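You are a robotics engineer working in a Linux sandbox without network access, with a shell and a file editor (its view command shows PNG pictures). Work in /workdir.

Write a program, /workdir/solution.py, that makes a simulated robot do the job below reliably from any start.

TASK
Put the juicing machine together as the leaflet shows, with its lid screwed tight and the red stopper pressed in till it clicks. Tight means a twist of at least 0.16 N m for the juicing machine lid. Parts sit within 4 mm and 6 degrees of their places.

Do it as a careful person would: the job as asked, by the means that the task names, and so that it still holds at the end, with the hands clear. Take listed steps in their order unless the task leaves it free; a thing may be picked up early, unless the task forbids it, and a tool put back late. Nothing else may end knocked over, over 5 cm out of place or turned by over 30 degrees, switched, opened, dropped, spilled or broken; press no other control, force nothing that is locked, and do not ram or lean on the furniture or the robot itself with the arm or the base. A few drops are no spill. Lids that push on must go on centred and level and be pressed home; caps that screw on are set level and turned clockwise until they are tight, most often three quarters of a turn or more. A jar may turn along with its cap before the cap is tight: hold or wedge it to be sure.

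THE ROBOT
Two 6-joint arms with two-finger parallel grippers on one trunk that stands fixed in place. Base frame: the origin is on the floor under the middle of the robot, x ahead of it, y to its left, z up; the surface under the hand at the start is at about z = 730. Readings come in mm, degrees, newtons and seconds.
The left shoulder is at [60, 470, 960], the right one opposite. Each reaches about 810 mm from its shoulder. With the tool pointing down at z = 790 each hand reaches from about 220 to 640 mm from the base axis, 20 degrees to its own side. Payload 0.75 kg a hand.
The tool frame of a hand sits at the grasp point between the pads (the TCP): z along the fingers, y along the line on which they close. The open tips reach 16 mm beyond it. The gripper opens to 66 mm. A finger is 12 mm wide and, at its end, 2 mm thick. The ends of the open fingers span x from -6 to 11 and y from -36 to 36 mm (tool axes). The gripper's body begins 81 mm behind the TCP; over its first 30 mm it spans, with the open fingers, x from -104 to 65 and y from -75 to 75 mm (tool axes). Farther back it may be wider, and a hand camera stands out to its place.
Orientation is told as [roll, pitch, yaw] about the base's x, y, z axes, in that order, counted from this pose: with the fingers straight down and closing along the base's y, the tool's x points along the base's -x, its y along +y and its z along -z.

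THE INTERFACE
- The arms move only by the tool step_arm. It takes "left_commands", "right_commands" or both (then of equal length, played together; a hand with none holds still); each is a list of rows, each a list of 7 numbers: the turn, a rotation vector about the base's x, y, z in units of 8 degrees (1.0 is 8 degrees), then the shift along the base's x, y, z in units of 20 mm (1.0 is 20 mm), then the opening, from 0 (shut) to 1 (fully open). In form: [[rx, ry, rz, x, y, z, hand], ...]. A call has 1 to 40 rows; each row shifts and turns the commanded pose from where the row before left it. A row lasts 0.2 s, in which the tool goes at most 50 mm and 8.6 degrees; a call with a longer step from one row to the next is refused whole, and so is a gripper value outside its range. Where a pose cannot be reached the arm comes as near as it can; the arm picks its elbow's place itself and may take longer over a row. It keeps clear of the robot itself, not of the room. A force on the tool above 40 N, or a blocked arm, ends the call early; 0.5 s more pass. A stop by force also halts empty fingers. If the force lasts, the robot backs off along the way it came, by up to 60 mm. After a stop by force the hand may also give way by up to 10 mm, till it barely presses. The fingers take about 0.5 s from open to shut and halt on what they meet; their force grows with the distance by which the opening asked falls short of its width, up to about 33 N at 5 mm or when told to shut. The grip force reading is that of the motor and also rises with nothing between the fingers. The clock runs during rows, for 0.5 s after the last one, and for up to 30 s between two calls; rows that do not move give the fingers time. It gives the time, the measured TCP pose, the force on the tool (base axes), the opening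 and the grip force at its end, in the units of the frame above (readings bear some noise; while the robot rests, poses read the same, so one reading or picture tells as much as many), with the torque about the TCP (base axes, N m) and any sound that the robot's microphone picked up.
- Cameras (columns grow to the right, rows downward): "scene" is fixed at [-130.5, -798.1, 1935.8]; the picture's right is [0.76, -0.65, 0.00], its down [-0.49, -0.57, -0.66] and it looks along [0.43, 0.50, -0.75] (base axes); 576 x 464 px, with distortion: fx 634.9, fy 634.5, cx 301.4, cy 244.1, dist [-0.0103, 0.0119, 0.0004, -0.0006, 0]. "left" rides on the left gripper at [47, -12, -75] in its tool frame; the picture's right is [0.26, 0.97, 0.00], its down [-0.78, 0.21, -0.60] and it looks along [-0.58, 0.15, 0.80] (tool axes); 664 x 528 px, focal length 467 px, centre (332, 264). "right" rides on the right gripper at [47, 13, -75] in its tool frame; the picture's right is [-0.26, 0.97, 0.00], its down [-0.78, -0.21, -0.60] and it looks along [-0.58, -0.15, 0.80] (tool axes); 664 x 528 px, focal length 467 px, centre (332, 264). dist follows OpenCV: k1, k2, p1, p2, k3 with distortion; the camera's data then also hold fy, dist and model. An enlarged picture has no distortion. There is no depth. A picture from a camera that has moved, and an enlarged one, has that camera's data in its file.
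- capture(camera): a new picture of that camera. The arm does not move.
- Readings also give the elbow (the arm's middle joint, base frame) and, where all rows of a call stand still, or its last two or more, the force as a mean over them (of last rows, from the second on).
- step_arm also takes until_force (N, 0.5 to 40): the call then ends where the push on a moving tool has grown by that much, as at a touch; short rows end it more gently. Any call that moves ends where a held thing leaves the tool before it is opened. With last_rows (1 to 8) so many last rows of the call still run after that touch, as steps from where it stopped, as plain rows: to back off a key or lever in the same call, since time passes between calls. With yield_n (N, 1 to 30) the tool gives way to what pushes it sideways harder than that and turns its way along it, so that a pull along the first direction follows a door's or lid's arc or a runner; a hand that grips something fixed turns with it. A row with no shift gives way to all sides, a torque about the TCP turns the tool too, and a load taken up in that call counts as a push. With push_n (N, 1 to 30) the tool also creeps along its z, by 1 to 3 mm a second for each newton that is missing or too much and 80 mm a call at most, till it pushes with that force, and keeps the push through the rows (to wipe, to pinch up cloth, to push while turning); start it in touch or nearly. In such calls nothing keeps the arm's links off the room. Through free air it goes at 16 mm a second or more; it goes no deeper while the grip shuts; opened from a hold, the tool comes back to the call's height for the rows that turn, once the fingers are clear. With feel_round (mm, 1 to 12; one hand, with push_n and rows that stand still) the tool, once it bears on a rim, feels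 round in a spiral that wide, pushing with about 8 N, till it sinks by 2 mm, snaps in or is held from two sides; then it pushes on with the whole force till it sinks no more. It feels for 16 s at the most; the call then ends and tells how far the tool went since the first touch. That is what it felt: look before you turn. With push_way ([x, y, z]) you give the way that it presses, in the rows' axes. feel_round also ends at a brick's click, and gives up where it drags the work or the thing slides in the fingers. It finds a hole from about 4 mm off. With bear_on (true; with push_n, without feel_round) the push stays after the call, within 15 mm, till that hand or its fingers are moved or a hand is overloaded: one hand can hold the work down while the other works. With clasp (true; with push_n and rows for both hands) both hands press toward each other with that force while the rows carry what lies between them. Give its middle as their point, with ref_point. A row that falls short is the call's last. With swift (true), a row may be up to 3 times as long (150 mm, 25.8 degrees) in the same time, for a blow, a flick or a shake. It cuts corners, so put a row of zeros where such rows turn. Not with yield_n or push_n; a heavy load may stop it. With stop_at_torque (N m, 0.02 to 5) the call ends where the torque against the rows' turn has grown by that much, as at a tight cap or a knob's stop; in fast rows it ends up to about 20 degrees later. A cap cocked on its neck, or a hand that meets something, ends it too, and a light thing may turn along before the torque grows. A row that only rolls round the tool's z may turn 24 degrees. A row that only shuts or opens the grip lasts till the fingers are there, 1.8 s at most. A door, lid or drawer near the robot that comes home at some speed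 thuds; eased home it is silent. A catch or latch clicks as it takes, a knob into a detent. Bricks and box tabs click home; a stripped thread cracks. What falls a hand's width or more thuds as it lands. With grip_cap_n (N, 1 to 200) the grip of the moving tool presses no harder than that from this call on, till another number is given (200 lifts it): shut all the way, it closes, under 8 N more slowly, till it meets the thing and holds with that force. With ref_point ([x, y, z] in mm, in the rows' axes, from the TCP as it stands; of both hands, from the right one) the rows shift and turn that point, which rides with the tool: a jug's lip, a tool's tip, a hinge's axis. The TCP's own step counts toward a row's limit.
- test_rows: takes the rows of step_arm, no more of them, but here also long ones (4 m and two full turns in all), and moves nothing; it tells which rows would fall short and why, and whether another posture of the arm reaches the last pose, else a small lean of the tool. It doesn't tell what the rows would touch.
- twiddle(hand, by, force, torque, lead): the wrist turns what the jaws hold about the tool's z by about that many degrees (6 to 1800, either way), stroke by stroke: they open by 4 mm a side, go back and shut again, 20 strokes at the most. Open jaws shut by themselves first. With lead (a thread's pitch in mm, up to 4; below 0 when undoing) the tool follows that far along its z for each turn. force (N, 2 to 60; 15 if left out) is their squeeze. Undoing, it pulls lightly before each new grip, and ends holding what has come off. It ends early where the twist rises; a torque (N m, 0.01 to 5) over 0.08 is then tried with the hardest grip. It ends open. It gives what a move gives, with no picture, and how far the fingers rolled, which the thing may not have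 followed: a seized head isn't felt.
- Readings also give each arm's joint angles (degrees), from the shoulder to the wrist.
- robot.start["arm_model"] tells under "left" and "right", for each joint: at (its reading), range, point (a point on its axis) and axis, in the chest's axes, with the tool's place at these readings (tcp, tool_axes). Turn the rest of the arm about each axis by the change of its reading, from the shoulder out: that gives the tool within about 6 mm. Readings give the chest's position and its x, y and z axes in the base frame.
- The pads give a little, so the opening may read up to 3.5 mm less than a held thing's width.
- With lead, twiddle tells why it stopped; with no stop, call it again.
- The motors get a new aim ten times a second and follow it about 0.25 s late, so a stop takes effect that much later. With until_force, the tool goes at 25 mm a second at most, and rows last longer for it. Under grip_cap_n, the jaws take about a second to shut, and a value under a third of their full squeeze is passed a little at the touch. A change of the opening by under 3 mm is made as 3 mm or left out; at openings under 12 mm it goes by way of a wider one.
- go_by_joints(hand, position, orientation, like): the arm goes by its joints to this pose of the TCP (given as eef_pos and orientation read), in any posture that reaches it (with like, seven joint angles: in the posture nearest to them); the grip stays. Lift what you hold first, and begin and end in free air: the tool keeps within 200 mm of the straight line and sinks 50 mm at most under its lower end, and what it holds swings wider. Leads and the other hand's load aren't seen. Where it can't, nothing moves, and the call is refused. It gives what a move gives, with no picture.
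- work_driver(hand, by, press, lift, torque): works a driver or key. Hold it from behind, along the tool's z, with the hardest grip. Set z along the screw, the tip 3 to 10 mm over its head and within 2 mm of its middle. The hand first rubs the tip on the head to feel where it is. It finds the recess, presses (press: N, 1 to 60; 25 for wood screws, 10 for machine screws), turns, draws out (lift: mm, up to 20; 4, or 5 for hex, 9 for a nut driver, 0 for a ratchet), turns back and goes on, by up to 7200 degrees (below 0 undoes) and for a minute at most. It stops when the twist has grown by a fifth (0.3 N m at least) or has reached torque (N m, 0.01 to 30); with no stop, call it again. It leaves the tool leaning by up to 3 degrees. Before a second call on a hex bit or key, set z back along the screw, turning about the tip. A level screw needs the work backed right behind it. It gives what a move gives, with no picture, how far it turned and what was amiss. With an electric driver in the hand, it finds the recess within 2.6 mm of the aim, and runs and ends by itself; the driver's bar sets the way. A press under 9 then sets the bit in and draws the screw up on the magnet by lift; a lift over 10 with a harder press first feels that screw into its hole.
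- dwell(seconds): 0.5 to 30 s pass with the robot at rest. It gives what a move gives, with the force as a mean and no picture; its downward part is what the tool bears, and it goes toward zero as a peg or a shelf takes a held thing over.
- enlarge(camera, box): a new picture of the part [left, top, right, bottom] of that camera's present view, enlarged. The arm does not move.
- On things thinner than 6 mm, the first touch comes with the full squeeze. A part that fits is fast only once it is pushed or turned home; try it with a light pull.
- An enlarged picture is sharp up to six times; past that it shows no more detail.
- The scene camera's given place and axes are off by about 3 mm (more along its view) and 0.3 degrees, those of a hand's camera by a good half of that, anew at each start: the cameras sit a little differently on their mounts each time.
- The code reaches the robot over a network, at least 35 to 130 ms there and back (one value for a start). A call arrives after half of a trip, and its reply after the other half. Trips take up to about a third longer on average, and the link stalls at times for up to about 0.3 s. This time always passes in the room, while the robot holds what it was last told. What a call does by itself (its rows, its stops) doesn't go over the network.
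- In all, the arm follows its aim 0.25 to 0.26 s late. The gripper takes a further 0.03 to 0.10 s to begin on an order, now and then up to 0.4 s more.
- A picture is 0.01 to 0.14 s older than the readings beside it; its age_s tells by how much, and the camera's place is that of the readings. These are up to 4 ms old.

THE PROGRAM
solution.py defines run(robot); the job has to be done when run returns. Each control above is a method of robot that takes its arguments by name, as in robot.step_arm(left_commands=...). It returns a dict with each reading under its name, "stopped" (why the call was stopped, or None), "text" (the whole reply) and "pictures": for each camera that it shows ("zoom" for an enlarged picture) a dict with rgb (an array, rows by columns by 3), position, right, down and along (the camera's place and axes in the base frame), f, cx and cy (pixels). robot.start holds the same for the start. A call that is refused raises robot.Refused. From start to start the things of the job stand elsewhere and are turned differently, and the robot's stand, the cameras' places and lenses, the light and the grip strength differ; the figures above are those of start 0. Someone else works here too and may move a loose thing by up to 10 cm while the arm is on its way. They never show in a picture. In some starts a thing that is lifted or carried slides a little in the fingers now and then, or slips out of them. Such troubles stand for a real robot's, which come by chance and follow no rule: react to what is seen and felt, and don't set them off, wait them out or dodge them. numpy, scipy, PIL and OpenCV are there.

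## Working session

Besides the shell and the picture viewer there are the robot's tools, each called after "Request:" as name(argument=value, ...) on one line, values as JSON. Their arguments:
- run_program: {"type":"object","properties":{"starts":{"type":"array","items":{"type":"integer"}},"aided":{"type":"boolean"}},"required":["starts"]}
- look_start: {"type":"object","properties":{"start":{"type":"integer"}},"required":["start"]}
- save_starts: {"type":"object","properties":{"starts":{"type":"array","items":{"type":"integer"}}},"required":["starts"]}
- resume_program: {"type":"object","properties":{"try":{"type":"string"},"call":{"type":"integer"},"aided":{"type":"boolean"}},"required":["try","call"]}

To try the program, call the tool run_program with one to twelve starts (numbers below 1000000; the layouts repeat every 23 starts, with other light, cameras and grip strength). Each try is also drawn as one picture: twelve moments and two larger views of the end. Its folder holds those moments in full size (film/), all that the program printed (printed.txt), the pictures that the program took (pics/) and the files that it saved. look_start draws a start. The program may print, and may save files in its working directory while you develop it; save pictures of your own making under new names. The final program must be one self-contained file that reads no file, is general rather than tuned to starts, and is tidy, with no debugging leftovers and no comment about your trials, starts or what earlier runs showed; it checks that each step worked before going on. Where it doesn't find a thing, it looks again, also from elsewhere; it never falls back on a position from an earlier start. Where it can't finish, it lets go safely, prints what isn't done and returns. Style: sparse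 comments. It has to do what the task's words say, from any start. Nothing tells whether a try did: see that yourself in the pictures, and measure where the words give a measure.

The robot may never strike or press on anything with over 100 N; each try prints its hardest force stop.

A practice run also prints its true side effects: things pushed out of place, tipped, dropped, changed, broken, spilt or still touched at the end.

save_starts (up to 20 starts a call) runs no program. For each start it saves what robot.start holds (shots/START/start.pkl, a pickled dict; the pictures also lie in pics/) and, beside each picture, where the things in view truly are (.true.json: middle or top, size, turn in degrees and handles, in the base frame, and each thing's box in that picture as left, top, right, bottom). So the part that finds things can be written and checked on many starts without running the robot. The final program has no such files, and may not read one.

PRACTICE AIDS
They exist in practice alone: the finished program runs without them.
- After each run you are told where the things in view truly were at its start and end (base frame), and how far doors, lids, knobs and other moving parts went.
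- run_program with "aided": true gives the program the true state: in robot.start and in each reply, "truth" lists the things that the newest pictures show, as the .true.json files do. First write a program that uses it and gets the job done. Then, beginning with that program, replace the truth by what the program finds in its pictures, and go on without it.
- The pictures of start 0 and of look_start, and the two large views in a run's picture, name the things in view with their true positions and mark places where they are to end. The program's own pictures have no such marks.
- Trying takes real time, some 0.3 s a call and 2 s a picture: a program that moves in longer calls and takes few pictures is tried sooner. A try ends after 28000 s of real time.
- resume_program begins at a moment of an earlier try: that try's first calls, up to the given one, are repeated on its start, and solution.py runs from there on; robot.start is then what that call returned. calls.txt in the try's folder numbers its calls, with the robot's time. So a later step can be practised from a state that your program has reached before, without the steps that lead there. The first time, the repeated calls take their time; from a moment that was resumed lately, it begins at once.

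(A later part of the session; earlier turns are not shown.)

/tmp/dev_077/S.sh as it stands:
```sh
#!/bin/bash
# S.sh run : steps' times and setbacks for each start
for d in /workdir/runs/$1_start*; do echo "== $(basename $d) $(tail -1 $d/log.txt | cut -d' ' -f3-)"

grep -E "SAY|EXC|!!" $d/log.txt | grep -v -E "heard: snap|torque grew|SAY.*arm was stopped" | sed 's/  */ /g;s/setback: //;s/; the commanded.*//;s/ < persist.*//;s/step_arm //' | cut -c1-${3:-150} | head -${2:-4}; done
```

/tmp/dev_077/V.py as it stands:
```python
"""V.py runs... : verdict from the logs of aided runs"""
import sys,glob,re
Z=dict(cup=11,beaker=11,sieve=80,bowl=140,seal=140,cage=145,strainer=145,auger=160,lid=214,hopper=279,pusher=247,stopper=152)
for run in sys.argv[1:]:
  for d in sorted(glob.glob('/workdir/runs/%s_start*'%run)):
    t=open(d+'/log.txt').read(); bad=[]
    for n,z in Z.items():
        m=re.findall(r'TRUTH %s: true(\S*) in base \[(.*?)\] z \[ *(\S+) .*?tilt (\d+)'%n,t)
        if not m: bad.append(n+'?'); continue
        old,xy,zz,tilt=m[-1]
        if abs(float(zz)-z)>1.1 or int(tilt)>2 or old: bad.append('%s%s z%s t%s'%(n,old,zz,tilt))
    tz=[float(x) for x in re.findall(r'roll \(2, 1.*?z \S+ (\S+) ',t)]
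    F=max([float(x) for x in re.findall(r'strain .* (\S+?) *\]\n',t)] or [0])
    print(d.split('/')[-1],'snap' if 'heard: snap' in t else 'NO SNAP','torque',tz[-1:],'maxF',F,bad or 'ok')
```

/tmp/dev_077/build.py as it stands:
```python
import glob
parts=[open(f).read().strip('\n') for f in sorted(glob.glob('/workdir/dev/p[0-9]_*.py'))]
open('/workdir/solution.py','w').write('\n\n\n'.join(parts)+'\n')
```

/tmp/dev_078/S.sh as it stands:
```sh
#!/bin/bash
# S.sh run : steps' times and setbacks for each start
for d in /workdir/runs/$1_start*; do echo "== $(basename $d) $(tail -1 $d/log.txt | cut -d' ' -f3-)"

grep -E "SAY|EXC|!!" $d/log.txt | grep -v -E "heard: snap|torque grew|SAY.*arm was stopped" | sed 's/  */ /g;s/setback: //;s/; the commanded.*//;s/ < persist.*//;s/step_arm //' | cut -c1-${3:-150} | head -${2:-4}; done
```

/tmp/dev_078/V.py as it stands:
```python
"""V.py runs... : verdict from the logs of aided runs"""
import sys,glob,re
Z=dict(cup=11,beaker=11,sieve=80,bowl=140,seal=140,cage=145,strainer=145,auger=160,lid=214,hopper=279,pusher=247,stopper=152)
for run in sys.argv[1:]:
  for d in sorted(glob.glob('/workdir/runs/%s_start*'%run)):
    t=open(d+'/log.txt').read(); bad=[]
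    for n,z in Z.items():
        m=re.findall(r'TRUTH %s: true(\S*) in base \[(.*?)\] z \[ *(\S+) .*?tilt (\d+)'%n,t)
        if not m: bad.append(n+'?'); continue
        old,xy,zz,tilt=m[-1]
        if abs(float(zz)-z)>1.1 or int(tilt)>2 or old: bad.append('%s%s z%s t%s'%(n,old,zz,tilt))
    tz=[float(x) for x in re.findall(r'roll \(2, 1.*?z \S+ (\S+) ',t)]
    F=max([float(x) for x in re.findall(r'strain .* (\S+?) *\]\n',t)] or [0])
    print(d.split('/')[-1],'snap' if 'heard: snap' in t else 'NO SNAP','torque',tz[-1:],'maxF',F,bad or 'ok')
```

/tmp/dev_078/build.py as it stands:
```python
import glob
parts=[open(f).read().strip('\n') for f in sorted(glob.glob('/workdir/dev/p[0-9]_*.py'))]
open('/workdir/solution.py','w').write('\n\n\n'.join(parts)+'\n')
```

Request:
run_program(starts=[216,217,221,222,223,224,225,226,227,228,229,230], aided=true)

```text
start 216: the program ran to its end; ended at 992 s after 823 calls; force stops 0; side effects: none; picture: runs/078_start216/film.png
truly, at the start (base frame, mm): juicing machine base middle [460.0, -40.0, 823.0], turned -88.0 degrees; pulp cup middle [478.0, -476.0, 782.0], turned -92.0 degrees; juice beaker middle [483.0, -277.0, 782.0], turned -92.0 degrees; froth sieve middle [396.0, -374.0, 750.0], turned -92.0 degrees; juicing bowl middle [558.0, 369.0, 777.0], turned -88.0 degrees; shaft seal middle [270.0, -305.0, 740.0], turned -28.0 degrees; wiper cage middle [608.0, -305.0, 766.0], turned -92.0 degrees; strainer basket middle [617.0, -498.0, 772.0], turned 20.0 degrees; juicing auger middle [468.0, 210.0, 775.0], turned -88.0 degrees; feed hopper middle [593.0, 214.0, 757.0], turned -88.0 degrees; food pusher middle [364.0, 226.0, 780.0], turned -88.0 degrees; juicing machine lid middle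 [392.0, 370.0, 775.0], turned -88.0 degrees; spout stopper middle [479.0, -348.0, 746.0], turned -13.0 degrees; juicing machine fittings tray middle [506.0, -377.0, 734.0], turned -92.0 degrees
truly, at the end (base frame, mm): juicing machine base middle [333.0, -42.0, 823.0], turned -94.0 degrees; pulp cup middle [272.0, 36.0, 789.0], turned 25.0 degrees; juice beaker middle [263.0, -108.0, 788.0], turned -85.0 degrees; froth sieve middle [262.0, -107.0, 825.0], turned 72.0 degrees; juicing bowl middle [354.0, -43.0, 912.0], turned -97.0 degrees; feed hopper middle [372.0, -45.0, 1031.0], turned -122.0 degrees; food pusher middle [372.0, -45.0, 1022.0], turned -16.0 degrees; juicing machine lid middle [372.0, -45.0, 985.0], turned -140.0 degrees; spout stopper middle [275.0, -97.0, 898.0], turned -159.0 degrees; juicing machine fittings tray middle [506.0, -377.0, 734.0], turned -92.0 degrees; juicing machine parts tray middle [487.0, 301.0, 734.0], turned -88.0 degrees

start 217: the program ran to its end; ended at 953 s after 827 calls; force stops 0; side effects: none; picture: runs/078_start217/film.png
truly, at the start (base frame, mm): juicing machine base middle [474.0, -50.0, 823.0], turned -83.0 degrees; pulp cup middle [489.0, -471.0, 782.0], turned -92.0 degrees; juice beaker middle [494.0, -271.0, 782.0], turned -92.0 degrees; froth sieve middle [407.0, -369.0, 750.0], turned -92.0 degrees; juicing bowl middle [569.0, 330.0, 777.0], turned -90.0 degrees; shaft seal middle [286.0, -245.0, 740.0], turned 23.0 degrees; wiper cage middle [619.0, -299.0, 766.0], turned -92.0 degrees; strainer basket middle [615.0, -449.0, 772.0], turned -92.0 degrees; juicing auger middle [476.0, 195.0, 775.0], turned -166.0 degrees; feed hopper middle [598.0, 175.0, 757.0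], turned -90.0 degrees; food pusher middle [351.0, 179.0, 780.0], turned -78.0 degrees; juicing machine lid middle [403.0, 338.0, 775.0], turned -90.0 degrees; spout stopper middle [276.0, -322.0, 741.0], turned 6.0 degrees; juicing machine fittings tray middle [517.0, -372.0, 734.0], turned -92.0 degrees
truly, at the end (base frame, mm): juicing machine base middle [333.0, -39.0, 823.0], turned -92.0 degrees; pulp cup middle [271.0, 34.0, 789.0], turned -49.0 degrees; juice beaker middle [267.0, -108.0, 788.0], turned -66.0 degrees; froth sieve middle [267.0, -107.0, 825.0], turned -18.0 degrees; juicing bowl middle [355.0, -39.0, 912.0], turned -94.0 degrees; feed hopper middle [374.0, -41.0, 1031.0], turned -121.0 degrees; food pusher middle [374.0, -41.0, 1022.0], turned -3.0 degrees; juicing machine lid middle [373.0, -41.0, 985.0], turned -124.0 degrees; spout stopper middle [279.0, -97.0, 898.0], turned -94.0 degrees; juicing machine parts tray middle [495.0, 265.0, 734.0], turned -90.0 degrees; juicing machine fittings tray middle [517.0, -372.0, 734.0], turned -92.0 degrees

start 221: the program ran to its end; ended at 1025 s after 883 calls; force stops 0; side effects: none; picture: runs/078_start221/film.png
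truly, at the start (base frame, mm): juicing machine base middle [522.0, 4.0, 823.0], turned -94.0 degrees; pulp cup middle [419.0, -436.0, 782.0], turned 9.0 degrees; juice beaker middle [470.0, -215.0, 782.0], turned -90.0 degrees; froth sieve middle [385.0, -315.0, 750.0], turned -90.0 degrees; juicing bowl middle [569.0, 380.0, 777.0], turned -90.0 degrees; shaft seal middle [266.0, -210.0, 740.0], turned -93.0 degrees; wiper cage middle [595.0, -240.0, 766.0], turned -90.0 degrees; strainer basket middle [552.0, -430.0, 772.0], turned -90.0 degrees; juicing auger middle [473.0, 225.0, 775.0], turned -90.0 degrees; feed hopper middle [598.0, 225.0, 757.0], turned -90.0 degrees; food pusher middle [378.0, 263.0, 780.0], turned 124.0 degrees; juicing machine lid middle [403.0, 388.0, 775.0], turned -90.0 degrees; spout stopper middle [340.0, -393.0, 746.0], turned -50.0 degrees; juicing machine parts tray middle [495.0, 315.0, 734.0], turned -90.0 degrees; juicing machine fittings tray middle [495.0, -315.0, 734.0], turned -90.0 degrees
truly, at the end (base frame, mm): juicing machine base middle [317.0, -30.0, 823.0], turned -85.0 degrees; pulp cup middle [246.0, 36.0, 789.0], turned 15.0 degrees; juice beaker middle [260.0, -106.0, 788.0], turned -157.0 degrees; froth sieve middle [260.0, -107.0, 825.0], turned 73.0 degrees; juicing bowl middle [338.0, -27.0, 912.0], turned -87.0 degrees; feed hopper middle [356.0, -26.0, 1031.0], turned 154.0 degrees; food pusher middle [356.0, -26.0, 1022.0], turned 23.0 degrees; juicing machine lid middle [356.0, -26.0, 985.0], turned 63.0 degrees; spout stopper middle [270.0, -93.0, 898.0], turned -116.0 degrees; juicing machine fittings tray middle [495.0, -315.0, 734.0], turned -90.0 degrees

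start 222: the program ran to its end; ended at 914 s after 809 calls; force stops 0; side effects: none; picture: runs/078_start222/film.png
truly, at the start (base frame, mm): juicing machine base middle [535.0, -50.0, 823.0], turned -84.0 degrees; pulp cup middle [520.0, -486.0, 782.0], turned -95.0 degrees; juice beaker middle [538.0, -287.0, 782.0], turned -95.0 degrees; froth sieve middle [417.0, -345.0, 750.0], turned -73.0 degrees; juicing bowl middle [604.0, 330.0, 777.0], turned -90.0 degrees; shaft seal middle [542.0, -369.0, 744.0], turned 82.0 degrees; wiper cage middle [660.0, -323.0, 766.0], turned -95.0 degrees; strainer basket middle [647.0, -472.0, 772.0], turned -95.0 degrees; juicing auger middle [507.0, 176.0, 775.0], turned -90.0 degrees; feed hopper middle [632.0, 175.0, 757.0], turned -90.0 degrees; food pusher middle [404.0, 196.0, 780.0], turned -90.0 degrees; juicing machine lid middle [438.0, 339.0, 775.0], turned -90.0 degrees; spout stopper middle [260.0, -382.0, 741.0], turned 104.0 degrees; juicing machine fittings tray middle [554.0, -388.0, 734.0], turned -95.0 degrees
truly, at the end (base frame, mm): juicing machine base middle [327.0, -44.0, 823.0], turned -93.0 degrees; pulp cup middle [266.0, 31.0, 789.0], turned -103.0 degrees; juice beaker middle [260.0, -114.0, 788.0], turned 167.0 degrees; froth sieve middle [261.0, -114.0, 825.0], turned 23.0 degrees; juicing bowl middle [348.0, -45.0, 912.0], turned -95.0 degrees; feed hopper middle [367.0, -46.0, 1031.0], turned -107.0 degrees; food pusher middle [366.0, -47.0, 1022.0], turned -3.0 degrees; juicing machine lid middle [367.0, -47.0, 985.0], turned 174.0 degrees; spout stopper middle [272.0, -101.0, 898.0], turned -177.0 degrees; juicing machine parts tray middle [529.0, 265.0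, 734.0], turned -90.0 degrees; juicing machine fittings tray middle [554.0, -388.0, 734.0], turned -95.0 degrees

start 223: the program ran to its end; ended at 930 s after 829 calls; force stops 1, the hardest at 40 N; side effects: none; picture: runs/078_start223/film.png
truly, at the start (base frame, mm): juicing machine base middle [498.0, 96.0, 823.0], turned -94.0 degrees; pulp cup middle [520.0, -315.0, 782.0], turned -90.0 degrees; juice beaker middle [520.0, -115.0, 782.0], turned -90.0 degrees; froth sieve middle [435.0, -215.0, 750.0], turned -90.0 degrees; juicing bowl middle [615.0, 504.0, 777.0], turned -87.0 degrees; shaft seal middle [323.0, -215.0, 740.0], turned 109.0 degrees; wiper cage middle [645.0, -140.0, 766.0], turned -90.0 degrees; strainer basket middle [645.0, -290.0, 772.0], turned -90.0 degrees; juicing auger middle [528.0, 365.0, 775.0], turned -179.0 degrees; feed hopper middle [651.0, 350.0, 757.0], turned -87.0 degrees; food pusher middle [422.0, 360.0, 780.0], turned -87.0 degrees; juicing machine lid middle [448.0, 504.0, 775.0], turned -87.0 degrees; spout stopper middle [448.0, -143.0, 746.0], turned -103.0 degrees; juicing machine fittings tray middle [545.0, -215.0, 734.0], turned -90.0 degrees
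truly, at the end (base frame, mm): juicing machine base middle [325.0, 51.0, 823.0], turned -95.0 degrees; pulp cup middle [266.0, 129.0, 789.0], turned -165.0 degrees; juice beaker middle [255.0, -14.0, 788.0], turned 140.0 degrees; froth sieve middle [256.0, -13.0, 825.0], turned -3.0 degrees; juicing bowl middle [347.0, 51.0, 912.0], turned -96.0 degrees; feed hopper middle [365.0, 49.0, 1031.0], turned 165.0 degrees; food pusher middle [366.0, 49.0, 1022.0], turned -14.0 degrees; juicing machine lid middle [365.0, 48.0, 985.0], turned 27.0 degrees; spout stopper middle [268.0, -4.0, 898.0], turned -83.0 degrees; juicing machine fittings tray middle [545.0, -215.0, 734.0], turned -90.0 degrees

start 224: the program ran to its end; ended at 981 s after 848 calls; force stops 0; side effects: none; picture: runs/078_start224/film.png
truly, at the start (base frame, mm): juicing machine base middle [494.0, -60.0, 823.0], turned -93.0 degrees; pulp cup middle [453.0, -485.0, 782.0], turned -110.0 degrees; juice beaker middle [470.0, -265.0, 782.0], turned -90.0 degrees; froth sieve middle [385.0, -365.0, 750.0], turned -90.0 degrees; juicing bowl middle [569.0, 330.0, 777.0], turned -90.0 degrees; shaft seal middle [370.0, -255.0, 744.0], turned -90.0 degrees; wiper cage middle [595.0, -290.0, 766.0], turned -90.0 degrees; strainer basket middle [595.0, -440.0, 772.0], turned -90.0 degrees; juicing auger middle [473.0, 175.0, 775.0], turned -90.0 degrees; feed hopper middle [598.0, 175.0, 757.0], turned -90.0 degrees; food pusher middle [346.0, 198.0, 780.0], turned 91.0 degrees; juicing machine lid middle [403.0, 338.0, 775.0], turned -90.0 degrees; spout stopper middle [313.0, -252.0, 744.0], turned 176.0 degrees; juicing machine fittings tray middle [495.0, -365.0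, 734.0], turned -90.0 degrees; juicing machine parts tray middle [495.0, 265.0, 734.0], turned -90.0 degrees
truly, at the end (base frame, mm): juicing machine base middle [328.0, -41.0, 823.0], turned -94.0 degrees; pulp cup middle [269.0, 35.0, 789.0], turned -40.0 degrees; juice beaker middle [259.0, -107.0, 788.0], turned -23.0 degrees; froth sieve middle [259.0, -108.0, 825.0], turned -137.0 degrees; juicing bowl middle [349.0, -42.0, 912.0], turned -96.0 degrees; feed hopper middle [368.0, -45.0, 1031.0], turned -125.0 degrees; food pusher middle [368.0, -45.0, 1022.0], turned -4.0 degrees; juicing machine lid middle [368.0, -44.0, 985.0], turned -157.0 degrees; spout stopper middle [271.0, -96.0, 898.0], turned -100.0 degrees; juicing machine parts tray middle [495.0, 265.0, 734.0], turned -90.0 degrees; juicing machine fittings tray middle [495.0, -365.0, 734.0], turned -90.0 degrees

start 225: the program ran to its end; ended at 952 s after 867 calls; force stops 0; side effects: none; picture: runs/078_start225/film.png
truly, at the start (base frame, mm): juicing machine base middle [534.0, 56.0, 823.0], turned -89.0 degrees; pulp cup middle [541.0, -413.0, 782.0], turned -88.0 degrees; juice beaker middle [535.0, -213.0, 782.0], turned -88.0 degrees; froth sieve middle [453.0, -316.0, 750.0], turned -88.0 degrees; juicing bowl middle [608.0, 465.0, 777.0], turned -89.0 degrees; shaft seal middle [290.0, -153.0, 740.0], turned -43.0 degrees; wiper cage middle [661.0, -235.0, 766.0], turned -88.0 degrees; strainer basket middle [665.0, -385.0, 772.0], turned -88.0 degrees; juicing auger middle [514.0, 309.0, 775.0], turned -89.0 degrees; feed hopper middle [639.0, 310.0, 757.0], turned -89.0 degrees; food pusher middle [416.0, 349.0, 780.0], turned -161.0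 degrees; juicing machine lid middle [442.0, 471.0, 775.0], turned -89.0 degrees; spout stopper middle [449.0, -392.0, 746.0], turned -129.0 degrees
truly, at the end (base frame, mm): juicing machine base middle [335.0, 42.0, 823.0], turned -94.0 degrees; pulp cup middle [277.0, 119.0, 789.0], turned -130.0 degrees; juice beaker middle [266.0, -25.0, 788.0], turned 158.0 degrees; froth sieve middle [266.0, -24.0, 825.0], turned 15.0 degrees; juicing bowl middle [356.0, 42.0, 912.0], turned -96.0 degrees; feed hopper middle [374.0, 41.0, 1031.0], turned -156.0 degrees; food pusher middle [374.0, 40.0, 1022.0], turned -94.0 degrees; juicing machine lid middle [375.0, 40.0, 985.0], turned 161.0 degrees; spout stopper middle [278.0, -12.0, 898.0], turned -166.0 degrees; juicing machine fittings tray middle [563.0, -313.0, 734.0], turned -88.0 degrees

start 226: the program ran to its end; ended at 981 s after 885 calls; force stops 0; side effects: none; picture: runs/078_start226/film.png
truly, at the start (base frame, mm): juicing machine base middle [451.0, 10.0, 823.0], turned -90.0 degrees; pulp cup middle [484.0, -428.0, 782.0], turned -89.0 degrees; juice beaker middle [479.0, -229.0, 782.0], turned -89.0 degrees; froth sieve middle [397.0, -331.0, 750.0], turned -89.0 degrees; juicing bowl middle [569.0, 381.0, 777.0], turned -90.0 degrees; shaft seal middle [264.0, -311.0, 740.0], turned -36.0 degrees; wiper cage middle [605.0, -251.0, 766.0], turned -89.0 degrees; strainer basket middle [608.0, -400.0, 772.0], turned -89.0 degrees; juicing auger middle [424.0, 253.0, 775.0], turned -101.0 degrees; feed hopper middle [598.0, 225.0, 757.0], turned -90.0 degrees; food pusher middle [247.0, 243.0, 775.0], turned 29.0 degrees; juicing machine lid middle [403.0, 388.0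, 775.0], turned -90.0 degrees; spout stopper middle [373.0, -411.0, 746.0], turned -173.0 degrees; juicing machine fittings tray middle [507.0, -328.0, 734.0], turned -89.0 degrees
truly, at the end (base frame, mm): juicing machine base middle [335.0, -44.0, 823.0], turned -96.0 degrees; pulp cup middle [278.0, 35.0, 789.0], turned -98.0 degrees; juice beaker middle [264.0, -108.0, 788.0], turned -93.0 degrees; froth sieve middle [264.0, -107.0, 825.0], turned 57.0 degrees; juicing bowl middle [355.0, -46.0, 912.0], turned -97.0 degrees; feed hopper middle [373.0, -49.0, 1031.0], turned 164.0 degrees; food pusher middle [374.0, -49.0, 1022.0], turned 56.0 degrees; juicing machine lid middle [374.0, -48.0, 985.0], turned -172.0 degrees; spout stopper middle [276.0, -98.0, 898.0], turned 148.0 degrees; juicing machine fittings tray middle [507.0, -328.0, 734.0], turned -89.0 degrees; juicing machine parts tray middle [495.0, 315.0, 734.0], turned -90.0 degrees

start 227: the program ran to its end; ended at 781 s after 645 calls; force stops 0; side effects: none; picture: runs/078_start227/film.png
truly, at the start (base frame, mm): juicing machine base middle [450.0, -9.0, 823.0], turned -89.0 degrees; pulp cup middle [477.0, -439.0, 782.0], turned -88.0 degrees; juice beaker middle [470.0, -239.0, 782.0], turned -88.0 degrees; froth sieve middle [389.0, -342.0, 750.0], turned -88.0 degrees; juicing bowl middle [564.0, 376.0, 777.0], turned -88.0 degrees; shaft seal middle [264.0, -459.0, 740.0], turned 168.0 degrees; wiper cage middle [596.0, -260.0, 766.0], turned -88.0 degrees; strainer basket middle [601.0, -410.0, 772.0], turned -88.0 degrees; juicing auger middle [473.0, 218.0, 775.0], turned -88.0 degrees; feed hopper middle [598.0, 222.0, 757.0], turned -88.0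 degrees; food pusher middle [389.0, 216.0, 780.0], turned 0.0 degrees; juicing machine lid middle [398.0, 379.0, 775.0], turned -88.0 degrees; spout stopper middle [360.0, -481.0, 746.0], turned -96.0 degrees; juicing machine fittings tray middle [499.0, -338.0, 734.0], turned -88.0 degrees
truly, at the end (base frame, mm): juicing machine base middle [325.0, -55.0, 823.0], turned -83.0 degrees; pulp cup middle [253.0, 10.0, 789.0], turned -20.0 degrees; juice beaker middle [268.0, -133.0, 788.0], turned -139.0 degrees; froth sieve middle [268.0, -132.0, 825.0], turned -1.0 degrees; juicing bowl middle [346.0, -52.0, 912.0], turned -84.0 degrees; shaft seal middle [364.0, -50.0, 880.0], turned 144.0 degrees; wiper cage middle [363.0, -49.0, 906.0], turned -135.0 degrees; strainer basket middle [330.0, -538.0, 777.0], turned -100.0 degrees; juicing auger middle [473.0, 218.0, 775.0], turned -88.0 degrees; feed hopper middle [598.0, 222.0, 757.0], turned -88.0 degrees; food pusher middle [389.0, 216.0, 780.0], turned 0.0 degrees; juicing machine lid middle [398.0, 379.0, 775.0], turned -88.0 degrees; spout stopper middle [364.0, -481.0, 746.0], turned -5.0 degrees; juicing machine parts tray middle [492.0, 309.0, 734.0], turned -88.0 degrees; juicing machine fittings tray middle [499.0, -338.0, 734.0], turned -88.0 degrees; juicing machine leaflet middle [795.0, 280.0, 863.0], turned -88.0 degrees
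gave up ['strainer', 'auger', 'lid', 'hopper', 'pusher', 'stopper']

start 228: the program ran to its end; ended at 938 s after 828 calls; force stops 0; side effects: none; picture: runs/078_start228/film.png
truly, at the start (base frame, mm): juicing machine base middle [493.0, 0.0, 823.0], turned -93.0 degrees; pulp cup middle [490.0, -418.0, 782.0], turned -89.0 degrees; juice beaker middle [486.0, -218.0, 782.0], turned -89.0 degrees; froth sieve middle [262.0, -196.0, 745.0], turned -132.0 degrees; juicing bowl middle [569.0, 381.0, 777.0], turned -90.0 degrees; shaft seal middle [484.0, -305.0, 744.0], turned 76.0 degrees; wiper cage middle [612.0, -241.0, 766.0], turned -89.0 degrees; strainer basket middle [640.0, -409.0, 772.0], turned -164.0 degrees; juicing auger middle [473.0, 225.0, 775.0], turned -90.0 degrees; feed hopper middle [598.0, 225.0, 757.0], turned -90.0 degrees; food pusher middle [370.0, 245.0, 780.0], turned -90.0 degrees; juicing machine lid middle [403.0, 388.0, 775.0], turned -90.0 degrees; spout stopper middle [415.0, -441.0, 746.0], turned -31.0 degrees; juicing machine parts tray middle [495.0, 315.0, 734.0], turned -90.0 degrees; juicing machine fittings tray middle [513.0, -318.0, 734.0], turned -89.0 degrees
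truly, at the end (base frame, mm): juicing machine base middle [326.0, -43.0, 823.0], turned -93.0 degrees; pulp cup middle [264.0, 34.0, 789.0], turned 63.0 degrees; juice beaker middle [258.0, -110.0, 788.0], turned -172.0 degrees; froth sieve middle [258.0, -109.0, 825.0], turned 125.0 degrees; juicing bowl middle [347.0, -42.0, 912.0], turned -95.0 degrees; feed hopper middle [365.0, -44.0, 1031.0], turned -140.0 degrees; food pusher middle [366.0, -44.0, 1022.0], turned -34.0 degrees; juicing machine lid middle [365.0, -44.0, 985.0], turned 70.0 degrees; spout stopper middle [270.0, -98.0, 898.0], turned -179.0 degrees; juicing machine fittings tray middle [513.0, -318.0, 734.0], turned -89.0 degrees; juicing machine parts tray middle [495.0, 315.0, 734.0], turned -90.0 degrees

start 229: the program ran to its end; ended at 943 s after 798 calls; force stops 0; side effects: none; picture: runs/078_start229/film.png
truly, at the start (base frame, mm): juicing machine base middle [557.0, -47.0, 823.0], turned -87.0 degrees; pulp cup middle [509.0, -425.0, 782.0], turned -141.0 degrees; juice beaker middle [520.0, -265.0, 782.0], turned -90.0 degrees; froth sieve middle [252.0, -323.0, 745.0], turned 101.0 degrees; juicing bowl middle [619.0, 330.0, 777.0], turned -90.0 degrees; shaft seal middle [426.0, -293.0, 744.0], turned -39.0 degrees; wiper cage middle [645.0, -290.0, 766.0], turned -90.0 degrees; strainer basket middle [645.0, -440.0, 772.0], turned -90.0 degrees; juicing auger middle [523.0, 175.0, 775.0], turned -90.0 degrees; feed hopper middle [648.0, 175.0, 757.0], turned -90.0 degrees; food pusher middle [431.0, 195.0, 780.0], turned 89.0 degrees; juicing machine lid middle [453.0, 338.0, 775.0], turned -90.0 degrees; spout stopper middle [286.0, -441.0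, 741.0], turned -172.0 degrees
truly, at the end (base frame, mm): juicing machine base middle [331.0, -48.0, 823.0], turned -98.0 degrees; pulp cup middle [276.0, 32.0, 789.0], turned -139.0 degrees; juice beaker middle [259.0, -110.0, 788.0], turned -155.0 degrees; froth sieve middle [259.0, -110.0, 825.0], turned -98.0 degrees; juicing bowl middle [352.0, -49.0, 912.0], turned -100.0 degrees; feed hopper middle [370.0, -53.0, 1031.0], turned -144.0 degrees; food pusher middle [370.0, -52.0, 1022.0], turned 110.0 degrees; juicing machine lid middle [370.0, -53.0, 985.0], turned -11.0 degrees; spout stopper middle [270.0, -98.0, 898.0], turned -166.0 degrees; juicing machine parts tray middle [545.0, 265.0, 734.0], turned -90.0 degrees

start 230: the program ran to its end; ended at 1050 s after 903 calls; force stops 0; side effects: none; picture: runs/078_start230/film.png
truly, at the start (base frame, mm): juicing machine base middle [484.0, -5.0, 823.0], turned -84.0 degrees; pulp cup middle [399.0, -449.0, 782.0], turned 63.0 degrees; juice beaker middle [476.0, -228.0, 782.0], turned -90.0 degrees; froth sieve middle [392.0, -329.0, 750.0], turned -90.0 degrees; juicing bowl middle [564.0, 390.0, 777.0], turned -87.0 degrees; shaft seal middle [484.0, -332.0, 744.0], turned -49.0 degrees; wiper cage middle [601.0, -253.0, 766.0], turned -90.0 degrees; strainer basket middle [602.0, -403.0, 772.0], turned -90.0 degrees; juicing auger middle [477.0, 229.0, 775.0], turned -87.0 degrees; feed hopper middle [602.0, 236.0, 757.0], turned -87.0 degrees; food pusher middle [359.0, 240.0, 780.0], turned 98.0 degrees; juicing machine lid middle [398.0, 388.0, 775.0], turned -87.0 degrees; spout stopper middle [255.0, -331.0, 741.0], turned -58.0 degrees; juicing machine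 fittings tray middle [502.0, -328.0, 734.0], turned -90.0 degrees; juicing machine parts tray middle [494.0, 320.0, 734.0], turned -87.0 degrees
truly, at the end (base frame, mm): juicing machine base middle [327.0, -40.0, 823.0], turned -98.0 degrees; pulp cup middle [273.0, 40.0, 789.0], turned 4.0 degrees; juice beaker middle [255.0, -101.0, 788.0], turned 175.0 degrees; froth sieve middle [255.0, -100.0, 825.0], turned -22.0 degrees; juicing bowl middle [349.0, -42.0, 912.0], turned -100.0 degrees; feed hopper middle [367.0, -46.0, 1031.0], turned 160.0 degrees; food pusher middle [367.0, -46.0, 1022.0], turned 165.0 degrees; juicing machine lid middle [367.0, -45.0, 985.0], turned 69.0 degrees; spout stopper middle [267.0, -91.0, 898.0], turned -96.0 degrees; juicing machine fittings tray middle [502.0, -328.0, 734.0], turned -90.0 degrees
```

```bash
cd /workdir; python3 dev/build.py; python3 dev/V.py 078; dev/S.sh 078 5 150
```

```text
078_start216 snap torque [0.51] maxF 25.3 ok
078_start217 snap torque [0.54] maxF 23.1 ok
078_start221 snap torque [0.49] maxF 33.3 ok
078_start222 snap torque [0.6] maxF 26.4 ok
078_start223 snap torque [0.42] maxF 27.2 ok
078_start224 snap torque [0.39] maxF 24.8 ok
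078_start225 snap torque [0.48] maxF 25.6 ok
078_start226 snap torque [0.4] maxF 24.3 ok
078_start227 NO SNAP torque [] maxF 28.9 ['strainer?', 'auger?', 'lid?', 'hopper?', 'pusher?', 'stopper?']
078_start228 snap torque [0.53] maxF 24.9 ok
078_start229 snap torque [0.52] maxF 22.5 ok
078_start230 snap torque [0.44] maxF 25.5 ok
== 078_start216 #823 cpu 120 mem 367
 197 #141 SAY the right hand meets something reach:227 < lower:401 < bring:729 < install:798 < next_part:858 < attempt:847
== 078_start217 #827 cpu 125 mem 369
 55 #28 SAY the base is not where it was approach:321 < take_collar:651 < pull_base:658 < place_base:602 < install:795 < next_part:858 < attempt:847
 121 #80 !! stopped in row 7 (right hand): the held thing left the tool
== 078_start221 cpu 131 mem 366
== 078_start222 #809 cpu 124 mem 365
== 078_start223 #829 cpu 118 mem 377
 376 #319 !! stopped in row 3 (left hand): the force on the tool passed its limit at 40 N (the readings are from after the stop)
== 078_start224 #848 cpu 128 mem 367
 122 #81 !! stopped in row 37 (right hand): the held thing left the tool
== 078_start225 #867 cpu 123 mem 387
== 078_start226 #885 cpu 121 mem 367
== 078_start227 #645 cpu 158 mem 375
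 99 #68 SAY the base is not where it was confirm:135 < bring:727 < install:798 < next_part:858 < attempt:847
 560 #505 SAY lost hold or sight of the strainer check_hold:352 < lower:390 < bring:729 < install:798 < next_part:858 < attempt:847
 567 #507 !! stopped in row 18 (right hand): the held thing left the tool
 760 #631 SAY the strainer is not where it was approach:321 < pick:330 < bring:728 < install:798 < next_part:858 < attempt:847
 763 #635 SAY the strainer is not where it was approach:321 < pick:330 < bring:728 < install:798 < next_part:858 < attempt:847
== 078_start228 #828 cpu 123 mem 368
 857 #758 SAY the stopper is not where it was approach:325 < pick:330 < bring:728 < install:798 < next_part:858 < attempt:847
== 078_start229 #798 cpu 120 mem 365
== 078_start230 cpu 135 mem 362
 174 #126 SAY the right hand meets something reach:227 < lower:399 < bring:729 < install:798 < next_part:858 < attempt:847
 272 #201 !! stopped in row 10 (right hand): the held thing left the tool
 516 #443 !! stopped in row 6 (right hand): the held thing left the tool
```

```bash
cd /workdir; head -c 200 solution.py; echo; awk '$1>=545' runs/078_start227/log.txt | grep -v -E " look |jaws" | cut -c1-200 | head -60; echo ...; awk '$1>=745' runs/078_start227/log.txt | grep -v -E "jaws" | cut -c1-180 | head -40
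```

```text
"""Assembles the juicing machine in the order of its leaflet.

Every part is a known shape whose edges are fitted to the pictures. One Kalman filter holds the
poses of all parts together with the erro
 545 #497   held strainer 0.56 in base [ 192.2 -382.4] z 45.0 F [-0.2  0.7 -2.3] | true in base [ 179.7 -389.4] z [ -9. 115.] tilt 21 yaw -3
 545 #497  LOWER right
 560 #502   held strainer 0.00 in base [  0.1 -12.4] z 268.2 off 12.0 z 123.0 tilt 1.6 F [ 0.4 -1.5 13.8] | true in base [-47.7  31.5] z [180. 360.] tilt 73 yaw -58
 560 #505   held strainer 0.12 in base [-4.9 -6.8] z 253.0 off 8.0 z 107.8 tilt 15.8 F [ 0.4 -1.5 13.8] | true in base [-47.7  31.5] z [180. 360.] tilt 73 yaw -58
 560 #505 SAY setback: lost hold or sight of the strainer check_hold:352 < lower:390 < bring:729 < install:798 < next_part:858 < attempt:847
 563 #506  SET_ASIDE right
 567 #507    !! step_arm stopped in row 18 (right hand): the held thing left the tool; the commanded pose is now the measured one ['heard: thud']
 567 #507 SAY setback: the right arm was stopped in row 18 (right hand): the held thing left the tool; the commanded pose is now the measured one check:246 < travel:241 < set_aside:460 < recover:832 <
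 569 #508  DROPPED right
 569 #508  RELEASE right
 572 #510 INSTALL strainer
 572 #510  INSPECT strainer
 577 #514   refind strainer 1.00 [ 274. -301.  776.] tilt 74 shares [0.   0.78] ev [(0.0, 0.0), (0.09, 0.22)] n [129, 46] | true [330.0, -538.0, 777.0] 74
 584 #518   SPOT strainer -0.01 ev 0.06/1.00 [ 273. -301.  776.] tilt 74 miss 244 true tilt 74 
 587 #521   refind strainer 1.00 [ 274. -305.  777.] tilt 75 shares [0.   0.61] ev [(0.02, 0.85), (0.18, 0.48)] n [219, 98] | true [330.0, -538.0, 777.0] 74
 595 #525   SPOT strainer -0.02 ev 0.02/1.00 [ 274. -304.  777.] tilt 75 miss 240 true tilt 74 
 597 #528   refind strainer 1.00 [ 555. -212.  774.] tilt 86 shares [0.5 0. ] ev [(0.16, 0.37), (-0.12, 1.0)] n [50, 209] | true [330.0, -538.0, 777.0] 74
 605 #532   SPOT strainer -0.05 ev -0.06/1.00 [ 555. -212.  774.] tilt 86 miss 397 true tilt 74 
 608 #535   refind strainer 0.00 [ 257. -120.  767.] tilt 0 shares [0.27 0.29] ev [(0.16, 1.0), (0.01, 0.29)] n [125, 27] | true [330.0, -538.0, 777.0] 74
 614 #538   refind strainer 0.00 [ 437. -300.  767.] tilt 0 shares [0. 0.] ev [(-0.09, 1.0), (-0.05, 0.53)] n [222, 143] | true [330.0, -538.0, 777.0] 74
 619 #541   refind strainer 0.00 [ 257. -300.  767.] tilt 0 shares [0. 0.] ev [(-0.11, 1.0), (-0.05, 0.3)] n [217, 76] | true [330.0, -538.0, 777.0] 74
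 624 #544   refind strainer 0.00 [437.  60. 767.] tilt 0 shares [0. 0.] ev [(-0.08, 1.0), (0.01, 0.69)] n [257, 132] | true [330.0, -538.0, 777.0] 74
 629 #547   refind strainer 1.00 [268. 208. 776.] tilt 73 shares [0.   0.54] ev [(0.04, 0.68), (0.35, 1.0)] n [118, 243] | true [330.0, -538.0, 777.0] 74
 638 #551   SPOT strainer -0.02 ev -0.01/1.00 [268. 208. 776.] tilt 73 miss 749 true tilt 74 
 642 #554   refind strainer 0.00 [ 617. -120.  767.] tilt 0 shares [0. 0.] ev [(-0.09, 1.0), (-0.08, 1.0)] n [290, 335] | true [330.0, -538.0, 777.0] 74
 647 #557   refind strainer 0.00 [ 617. -300.  767.] tilt 0 shares [0.29 0.  ] ev [(-0.08, 1.0), (-0.08, 1.0)] n [234, 285] | true [330.0, -538.0, 777.0] 74
 653 #560   refind strainer 0.00 [ 437. -480.  767.] tilt 0 shares [0. 0.] ev [(-0.11, 1.0), (-0.08, 0.57)] n [219, 138] | true [330.0, -538.0, 777.0] 74
 658 #563   refind strainer 1.00 [ 224. -490.  775.] tilt 77 shares [0.   0.43] ev [(-0.01, 1.0), (0.04, 0.21)] n [172, 36] | true [330.0, -538.0, 777.0] 74
 666 #567   SPOT strainer -0.02 ev -0.03/1.00 [ 224. -490.  775.] tilt 77 miss 116 true tilt 74 
 670 #570   refind strainer 0.00 [617.  60. 767.] tilt 0 shares [0. 0.] ev [(-0.08, 1.0), (-0.07, 1.0)] n [282, 347] | true [330.0, -538.0, 777.0] 74
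 674 #573   refind strainer 0.00 [437. 240. 767.] tilt 0 shares [0.28 0.  ] ev [(-0.07, 1.0), (-0.08, 1.0)] n [189, 240] | true [330.0, -538.0, 777.0] 74
 680 #576   refind strainer 1.00 [361. 373. 780.] tilt 4 shares [0.38 0.  ] ev [(0.44, 0.96), (0.08, 0.7)] n [206, 217] | true [330.0, -538.0, 777.0] 74
 689 #580   SPOT strainer 0.16 ev 0.34/1.00 [370. 374. 778.] tilt 9 miss 913 true tilt 74 
 692 #583   refind strainer 0.00 [ 617. -480.  767.] tilt 0 shares [0. 0.] ev [(-0.1, 1.0), (-0.09, 0.51)] n [240, 140] | true [330.0, -538.0, 777.0] 74
 698 #586   refind strainer 0.00 [617. 240. 767.] tilt 0 shares [0.   0.21] ev [(-0.08, 1.0), (-0.04, 1.0)] n [226, 266] | true [330.0, -538.0, 777.0] 74
 703 #589   refind strainer 0.00 [437. 420. 767.] tilt 0 shares [0.32 0.  ] ev [(-0.04, 1.0), (0.01, 1.0)] n [230, 300] | true [330.0, -538.0, 777.0] 74
 708 #592   refind strainer 1.00 [266. 321. 772.] tilt 74 shares [0.   0.37] ev [(0.04, 0.71), (0.2, 1.0)] n [121, 188] | true [330.0, -538.0, 777.0] 74
 714 #595   SPOT strainer -0.03 ev -0.07/1.00 [266. 321. 772.] tilt 74 miss 861 true tilt 74 
 718 #598   refind strainer 0.00 [617. 420. 767.] tilt 0 shares [0. 0.] ev [(-0.09, 1.0), (-0.12, 1.0)] n [238, 307] | true [330.0, -538.0, 777.0] 74
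 724 #601   refind strainer 0.00 [437. 600. 767.] tilt 0 shares [0. 0.] ev [(-0.07, 1.0), (-0.1, 1.0)] n [218, 324] | true [330.0, -538.0, 777.0] 74
 730 #604   refind strainer 0.00 [257. 600. 767.] tilt 0 shares [0. 0.] ev [(-0.08, 1.0), (-0.1, 1.0)] n [220, 319] | true [330.0, -538.0, 777.0] 74
 735 #607   refind strainer 0.00 [617. 600. 767.] tilt 0 shares [0.   0.16] ev [(-0.08, 1.0), (-0.08, 1.0)] n [258, 325] | true [330.0, -538.0, 777.0] 74
 746 #611  LOCATE strainer
 746 #614   free strainer 0.00 in base [-0.5  0. ] z 145.2 off 0.1 z -0.1 tilt 0.6 | true in base [ -91.4 -480. ] z [-30. 125.] tilt 74 yaw -17
 746 #617   free strainer 0.00 in base [-0.5 -0.2] z 145.3 off 0.3 z -0.1 tilt 0.6 | true in base [ -91.4 -480. ] z [-30. 125.] tilt 74 yaw -17
 746 #620   free strainer 0.00 in base [-0.4 -0.4] z 176.4 off 0.3 z 31.0 tilt 0.1 | true in base [ -91.4 -480. ] z [-30. 125.] tilt 74 yaw -17
 746 #623   free strainer 0.22 in base [-10.7  -8.5] z 164.7 off 14.4 z 19.3 tilt 1.7 | true in base [ -91.4 -480. ] z [-30. 125.] tilt 74 yaw -17
 746 #626   free strainer 0.32 in base [-4.6 -7.1] z 171.9 off 4.9 z 26.4 tilt 6.4 | true in base [ -91.4 -480. ] z [-30. 125.] tilt 74 yaw -17
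 746 #626  choose strainer cost 12.1 z at pick [ 0.52 -0.16 -0.84] put [ 0.58  0.05 -0.81] [316. -16. 951.]
 746 #626  WATCH left strainer
 754 #628  PICK right strainer
 754 #628  APPROACH right strainer
 760 #631   free strainer 0.00 in base [-4.  -5.9] z 170.5 off 3.2 z 25.1 tilt 8.1 | true in base [ -91.4 -480. ] z [-30. 125.] tilt 74 yaw -17
 760 #631 SAY setback: the strainer is not where it was approach:321 < pick:330 < bring:728 < install:798 < next_part:858 < attempt:847
 760 #631 INSTALL strainer
 760 #631  choose strainer cost 12.0 z at pick [ 0.52 -0.14 -0.84] put [ 0.58  0.05 -0.81] [316. -16. 951.]
 760 #631  WATCH left strainer
 760 #632  PICK right strainer
 760 #632  APPROACH right strainer
 763 #635   free strainer 0.00 in base [-4.  -5.9] z 170.5 off 3.2 z 25.1 tilt 8.1 | true in base [ -91.4 -480. ] z [-30. 125.] tilt 74 yaw -17
...
 746 #611     look right base:42 cup:57 sieve:74 bowl:77 seal:51 cage:44 auger:60 lid:65 hoppe:68 pushe:62 left:43 right:47 strai?0
 746 #611  LOCATE strainer
 746 #612     look left base:51 beake:55 cup:55 sieve:63 bowl:68 cage:13 stopp:3 right:45 strai?0
 746 #613     look right base:54 cup:58 sieve:74 bowl:78 seal:68 cage:18 auger:64 lid:67 hoppe:68 pushe:62 left:51 right:48 strai?0
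 746 #614     look scene base:54 cup:10 bowl:94 cage:40 left:48 right:77 strai?0
 746 #614   free strainer 0.00 in base [-0.5  0. ] z 145.2 off 0.1 z -0.1 tilt 0.6 | true in base [ -91.4 -480. ] z [-30. 125.] tilt 74 yaw -17
 746 #615     look left base:51 beake:59 cup:55 sieve:63 bowl:68 cage:13 stopp:4 right:46 strai?0
 746 #616     look right base:53 cup:58 sieve:75 bowl:77 seal:69 cage:18 auger:64 lid:66 hoppe:69 pushe:63 left:50 right:50 strai?0
 746 #617     look scene base:56 cup:9 bowl:93 cage:40 left:46 right:78 strai?0
 746 #617   free strainer 0.00 in base [-0.5 -0.2] z 145.3 off 0.3 z -0.1 tilt 0.6 | true in base [ -91.4 -480. ] z [-30. 125.] tilt 74 yaw -17
 746 #618     look left base:49 beake:59 cup:55 sieve:63 bowl:72 seal:10 cage:17 stopp:3 right:45 strai?0
 746 #619     look right base:54 cup:59 sieve:75 bowl:83 cage:28 auger:73 lid:67 hoppe:74 pushe:62 left:55 right:49 strai?0
 746 #620     look scene base:57 cup:7 bowl:98 cage:42 hoppe:80 left:49 strai?0
 746 #620   free strainer 0.00 in base [-0.4 -0.4] z 176.4 off 0.3 z 31.0 tilt 0.1 | true in base [ -91.4 -480. ] z [-30. 125.] tilt 74 yaw -17
 746 #621     look left base:49 beake:57 cup:57 sieve:62 bowl:73 seal:8 cage:18 stopp:5 right:45 strai?0
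 746 #622     look right base:55 cup:57 sieve:75 bowl:83 cage:27 auger:77 lid:67 hoppe:74 pushe:62 left:54 right:51 strai?22
 746 #623     look scene base:57 cup:12 bowl:95 cage:40 left:40 right:78 strai?22
 746 #623   free strainer 0.22 in base [-10.7  -8.5] z 164.7 off 14.4 z 19.3 tilt 1.7 | true in base [ -91.4 -480. ] z [-30. 125.] tilt 74 yaw -17
 746 #624     look left base:49 beake:57 cup:56 sieve:63 bowl:71 seal:7 cage:17 stopp:5 right:44 strai?0
 746 #625     look right base:56 cup:59 sieve:74 bowl:84 cage:28 auger:76 lid:67 hoppe:74 pushe:63 left:54 right:50 strai?0
 746 #626     look scene base:58 cup:8 bowl:97 cage:42 hoppe:82 left:45 strai:32
 746 #626   free strainer 0.32 in base [-4.6 -7.1] z 171.9 off 4.9 z 26.4 tilt 6.4 | true in base [ -91.4 -480. ] z [-30. 125.] tilt 74 yaw -17
 746 #626  choose strainer cost 12.1 z at pick [ 0.52 -0.16 -0.84] put [ 0.58  0.05 -0.81] [316. -16. 951.]
 746 #626  WATCH left strainer
 754 #628     look left base:53 beake:51 cup:61 sieve:62 bowl:69 seal:23 cage:23 strai:11 right:49
 754 #628  PICK right strainer
 754 #628  APPROACH right strainer
 760 #630     look right base:41 beake:89 cup:75 sieve:70 bowl:77 seal:70 cage:30 left:45 strai?0
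 760 #631     look scene base:50 cup:41 sieve:58 bowl:83 seal:73 cage:18 auger:54 hoppe:69 pushe:60 left:41 right:66 strai?0
 760 #631   free strainer 0.00 in base [-4.  -5.9] z 170.5 off 3.2 z 25.1 tilt 8.1 | true in base [ -91.4 -480. ] z [-30. 125.] tilt 74 yaw -17
 760 #631 SAY setback: the strainer is not where it was approach:321 < pick:330 < bring:728 < install:798 < next_part:858 < attempt:847
 760 #631 INSTALL strainer
 760 #631  choose strainer cost 12.0 z at pick [ 0.52 -0.14 -0.84] put [ 0.58  0.05 -0.81] [316. -16. 951.]
 760 #631  WATCH left strainer
 760 #632     look left base:49 beake:50 cup:59 sieve:66 bowl:66 seal:9 cage:19 right:47 strai?0
 760 #632  PICK right strainer
 760 #632  APPROACH right strainer
 763 #634     look right base:44 beake:91 cup:76 sieve:70 bowl:79 seal:76 cage:32 left:46 strai?0
 763 #635     look scene base:49 cup:43 sieve:61 bowl:83 seal:72 cage:18 auger:59 hoppe:70 pushe:62 left:42 right:67 strai?0
 763 #635   free strainer 0.00 in base [-4.  -5.9] z 170.5 off 3.2 z 25.1 tilt 8.1 | true in base [ -91.4 -480. ] z [-30. 125.] tilt 74 yaw -17
```

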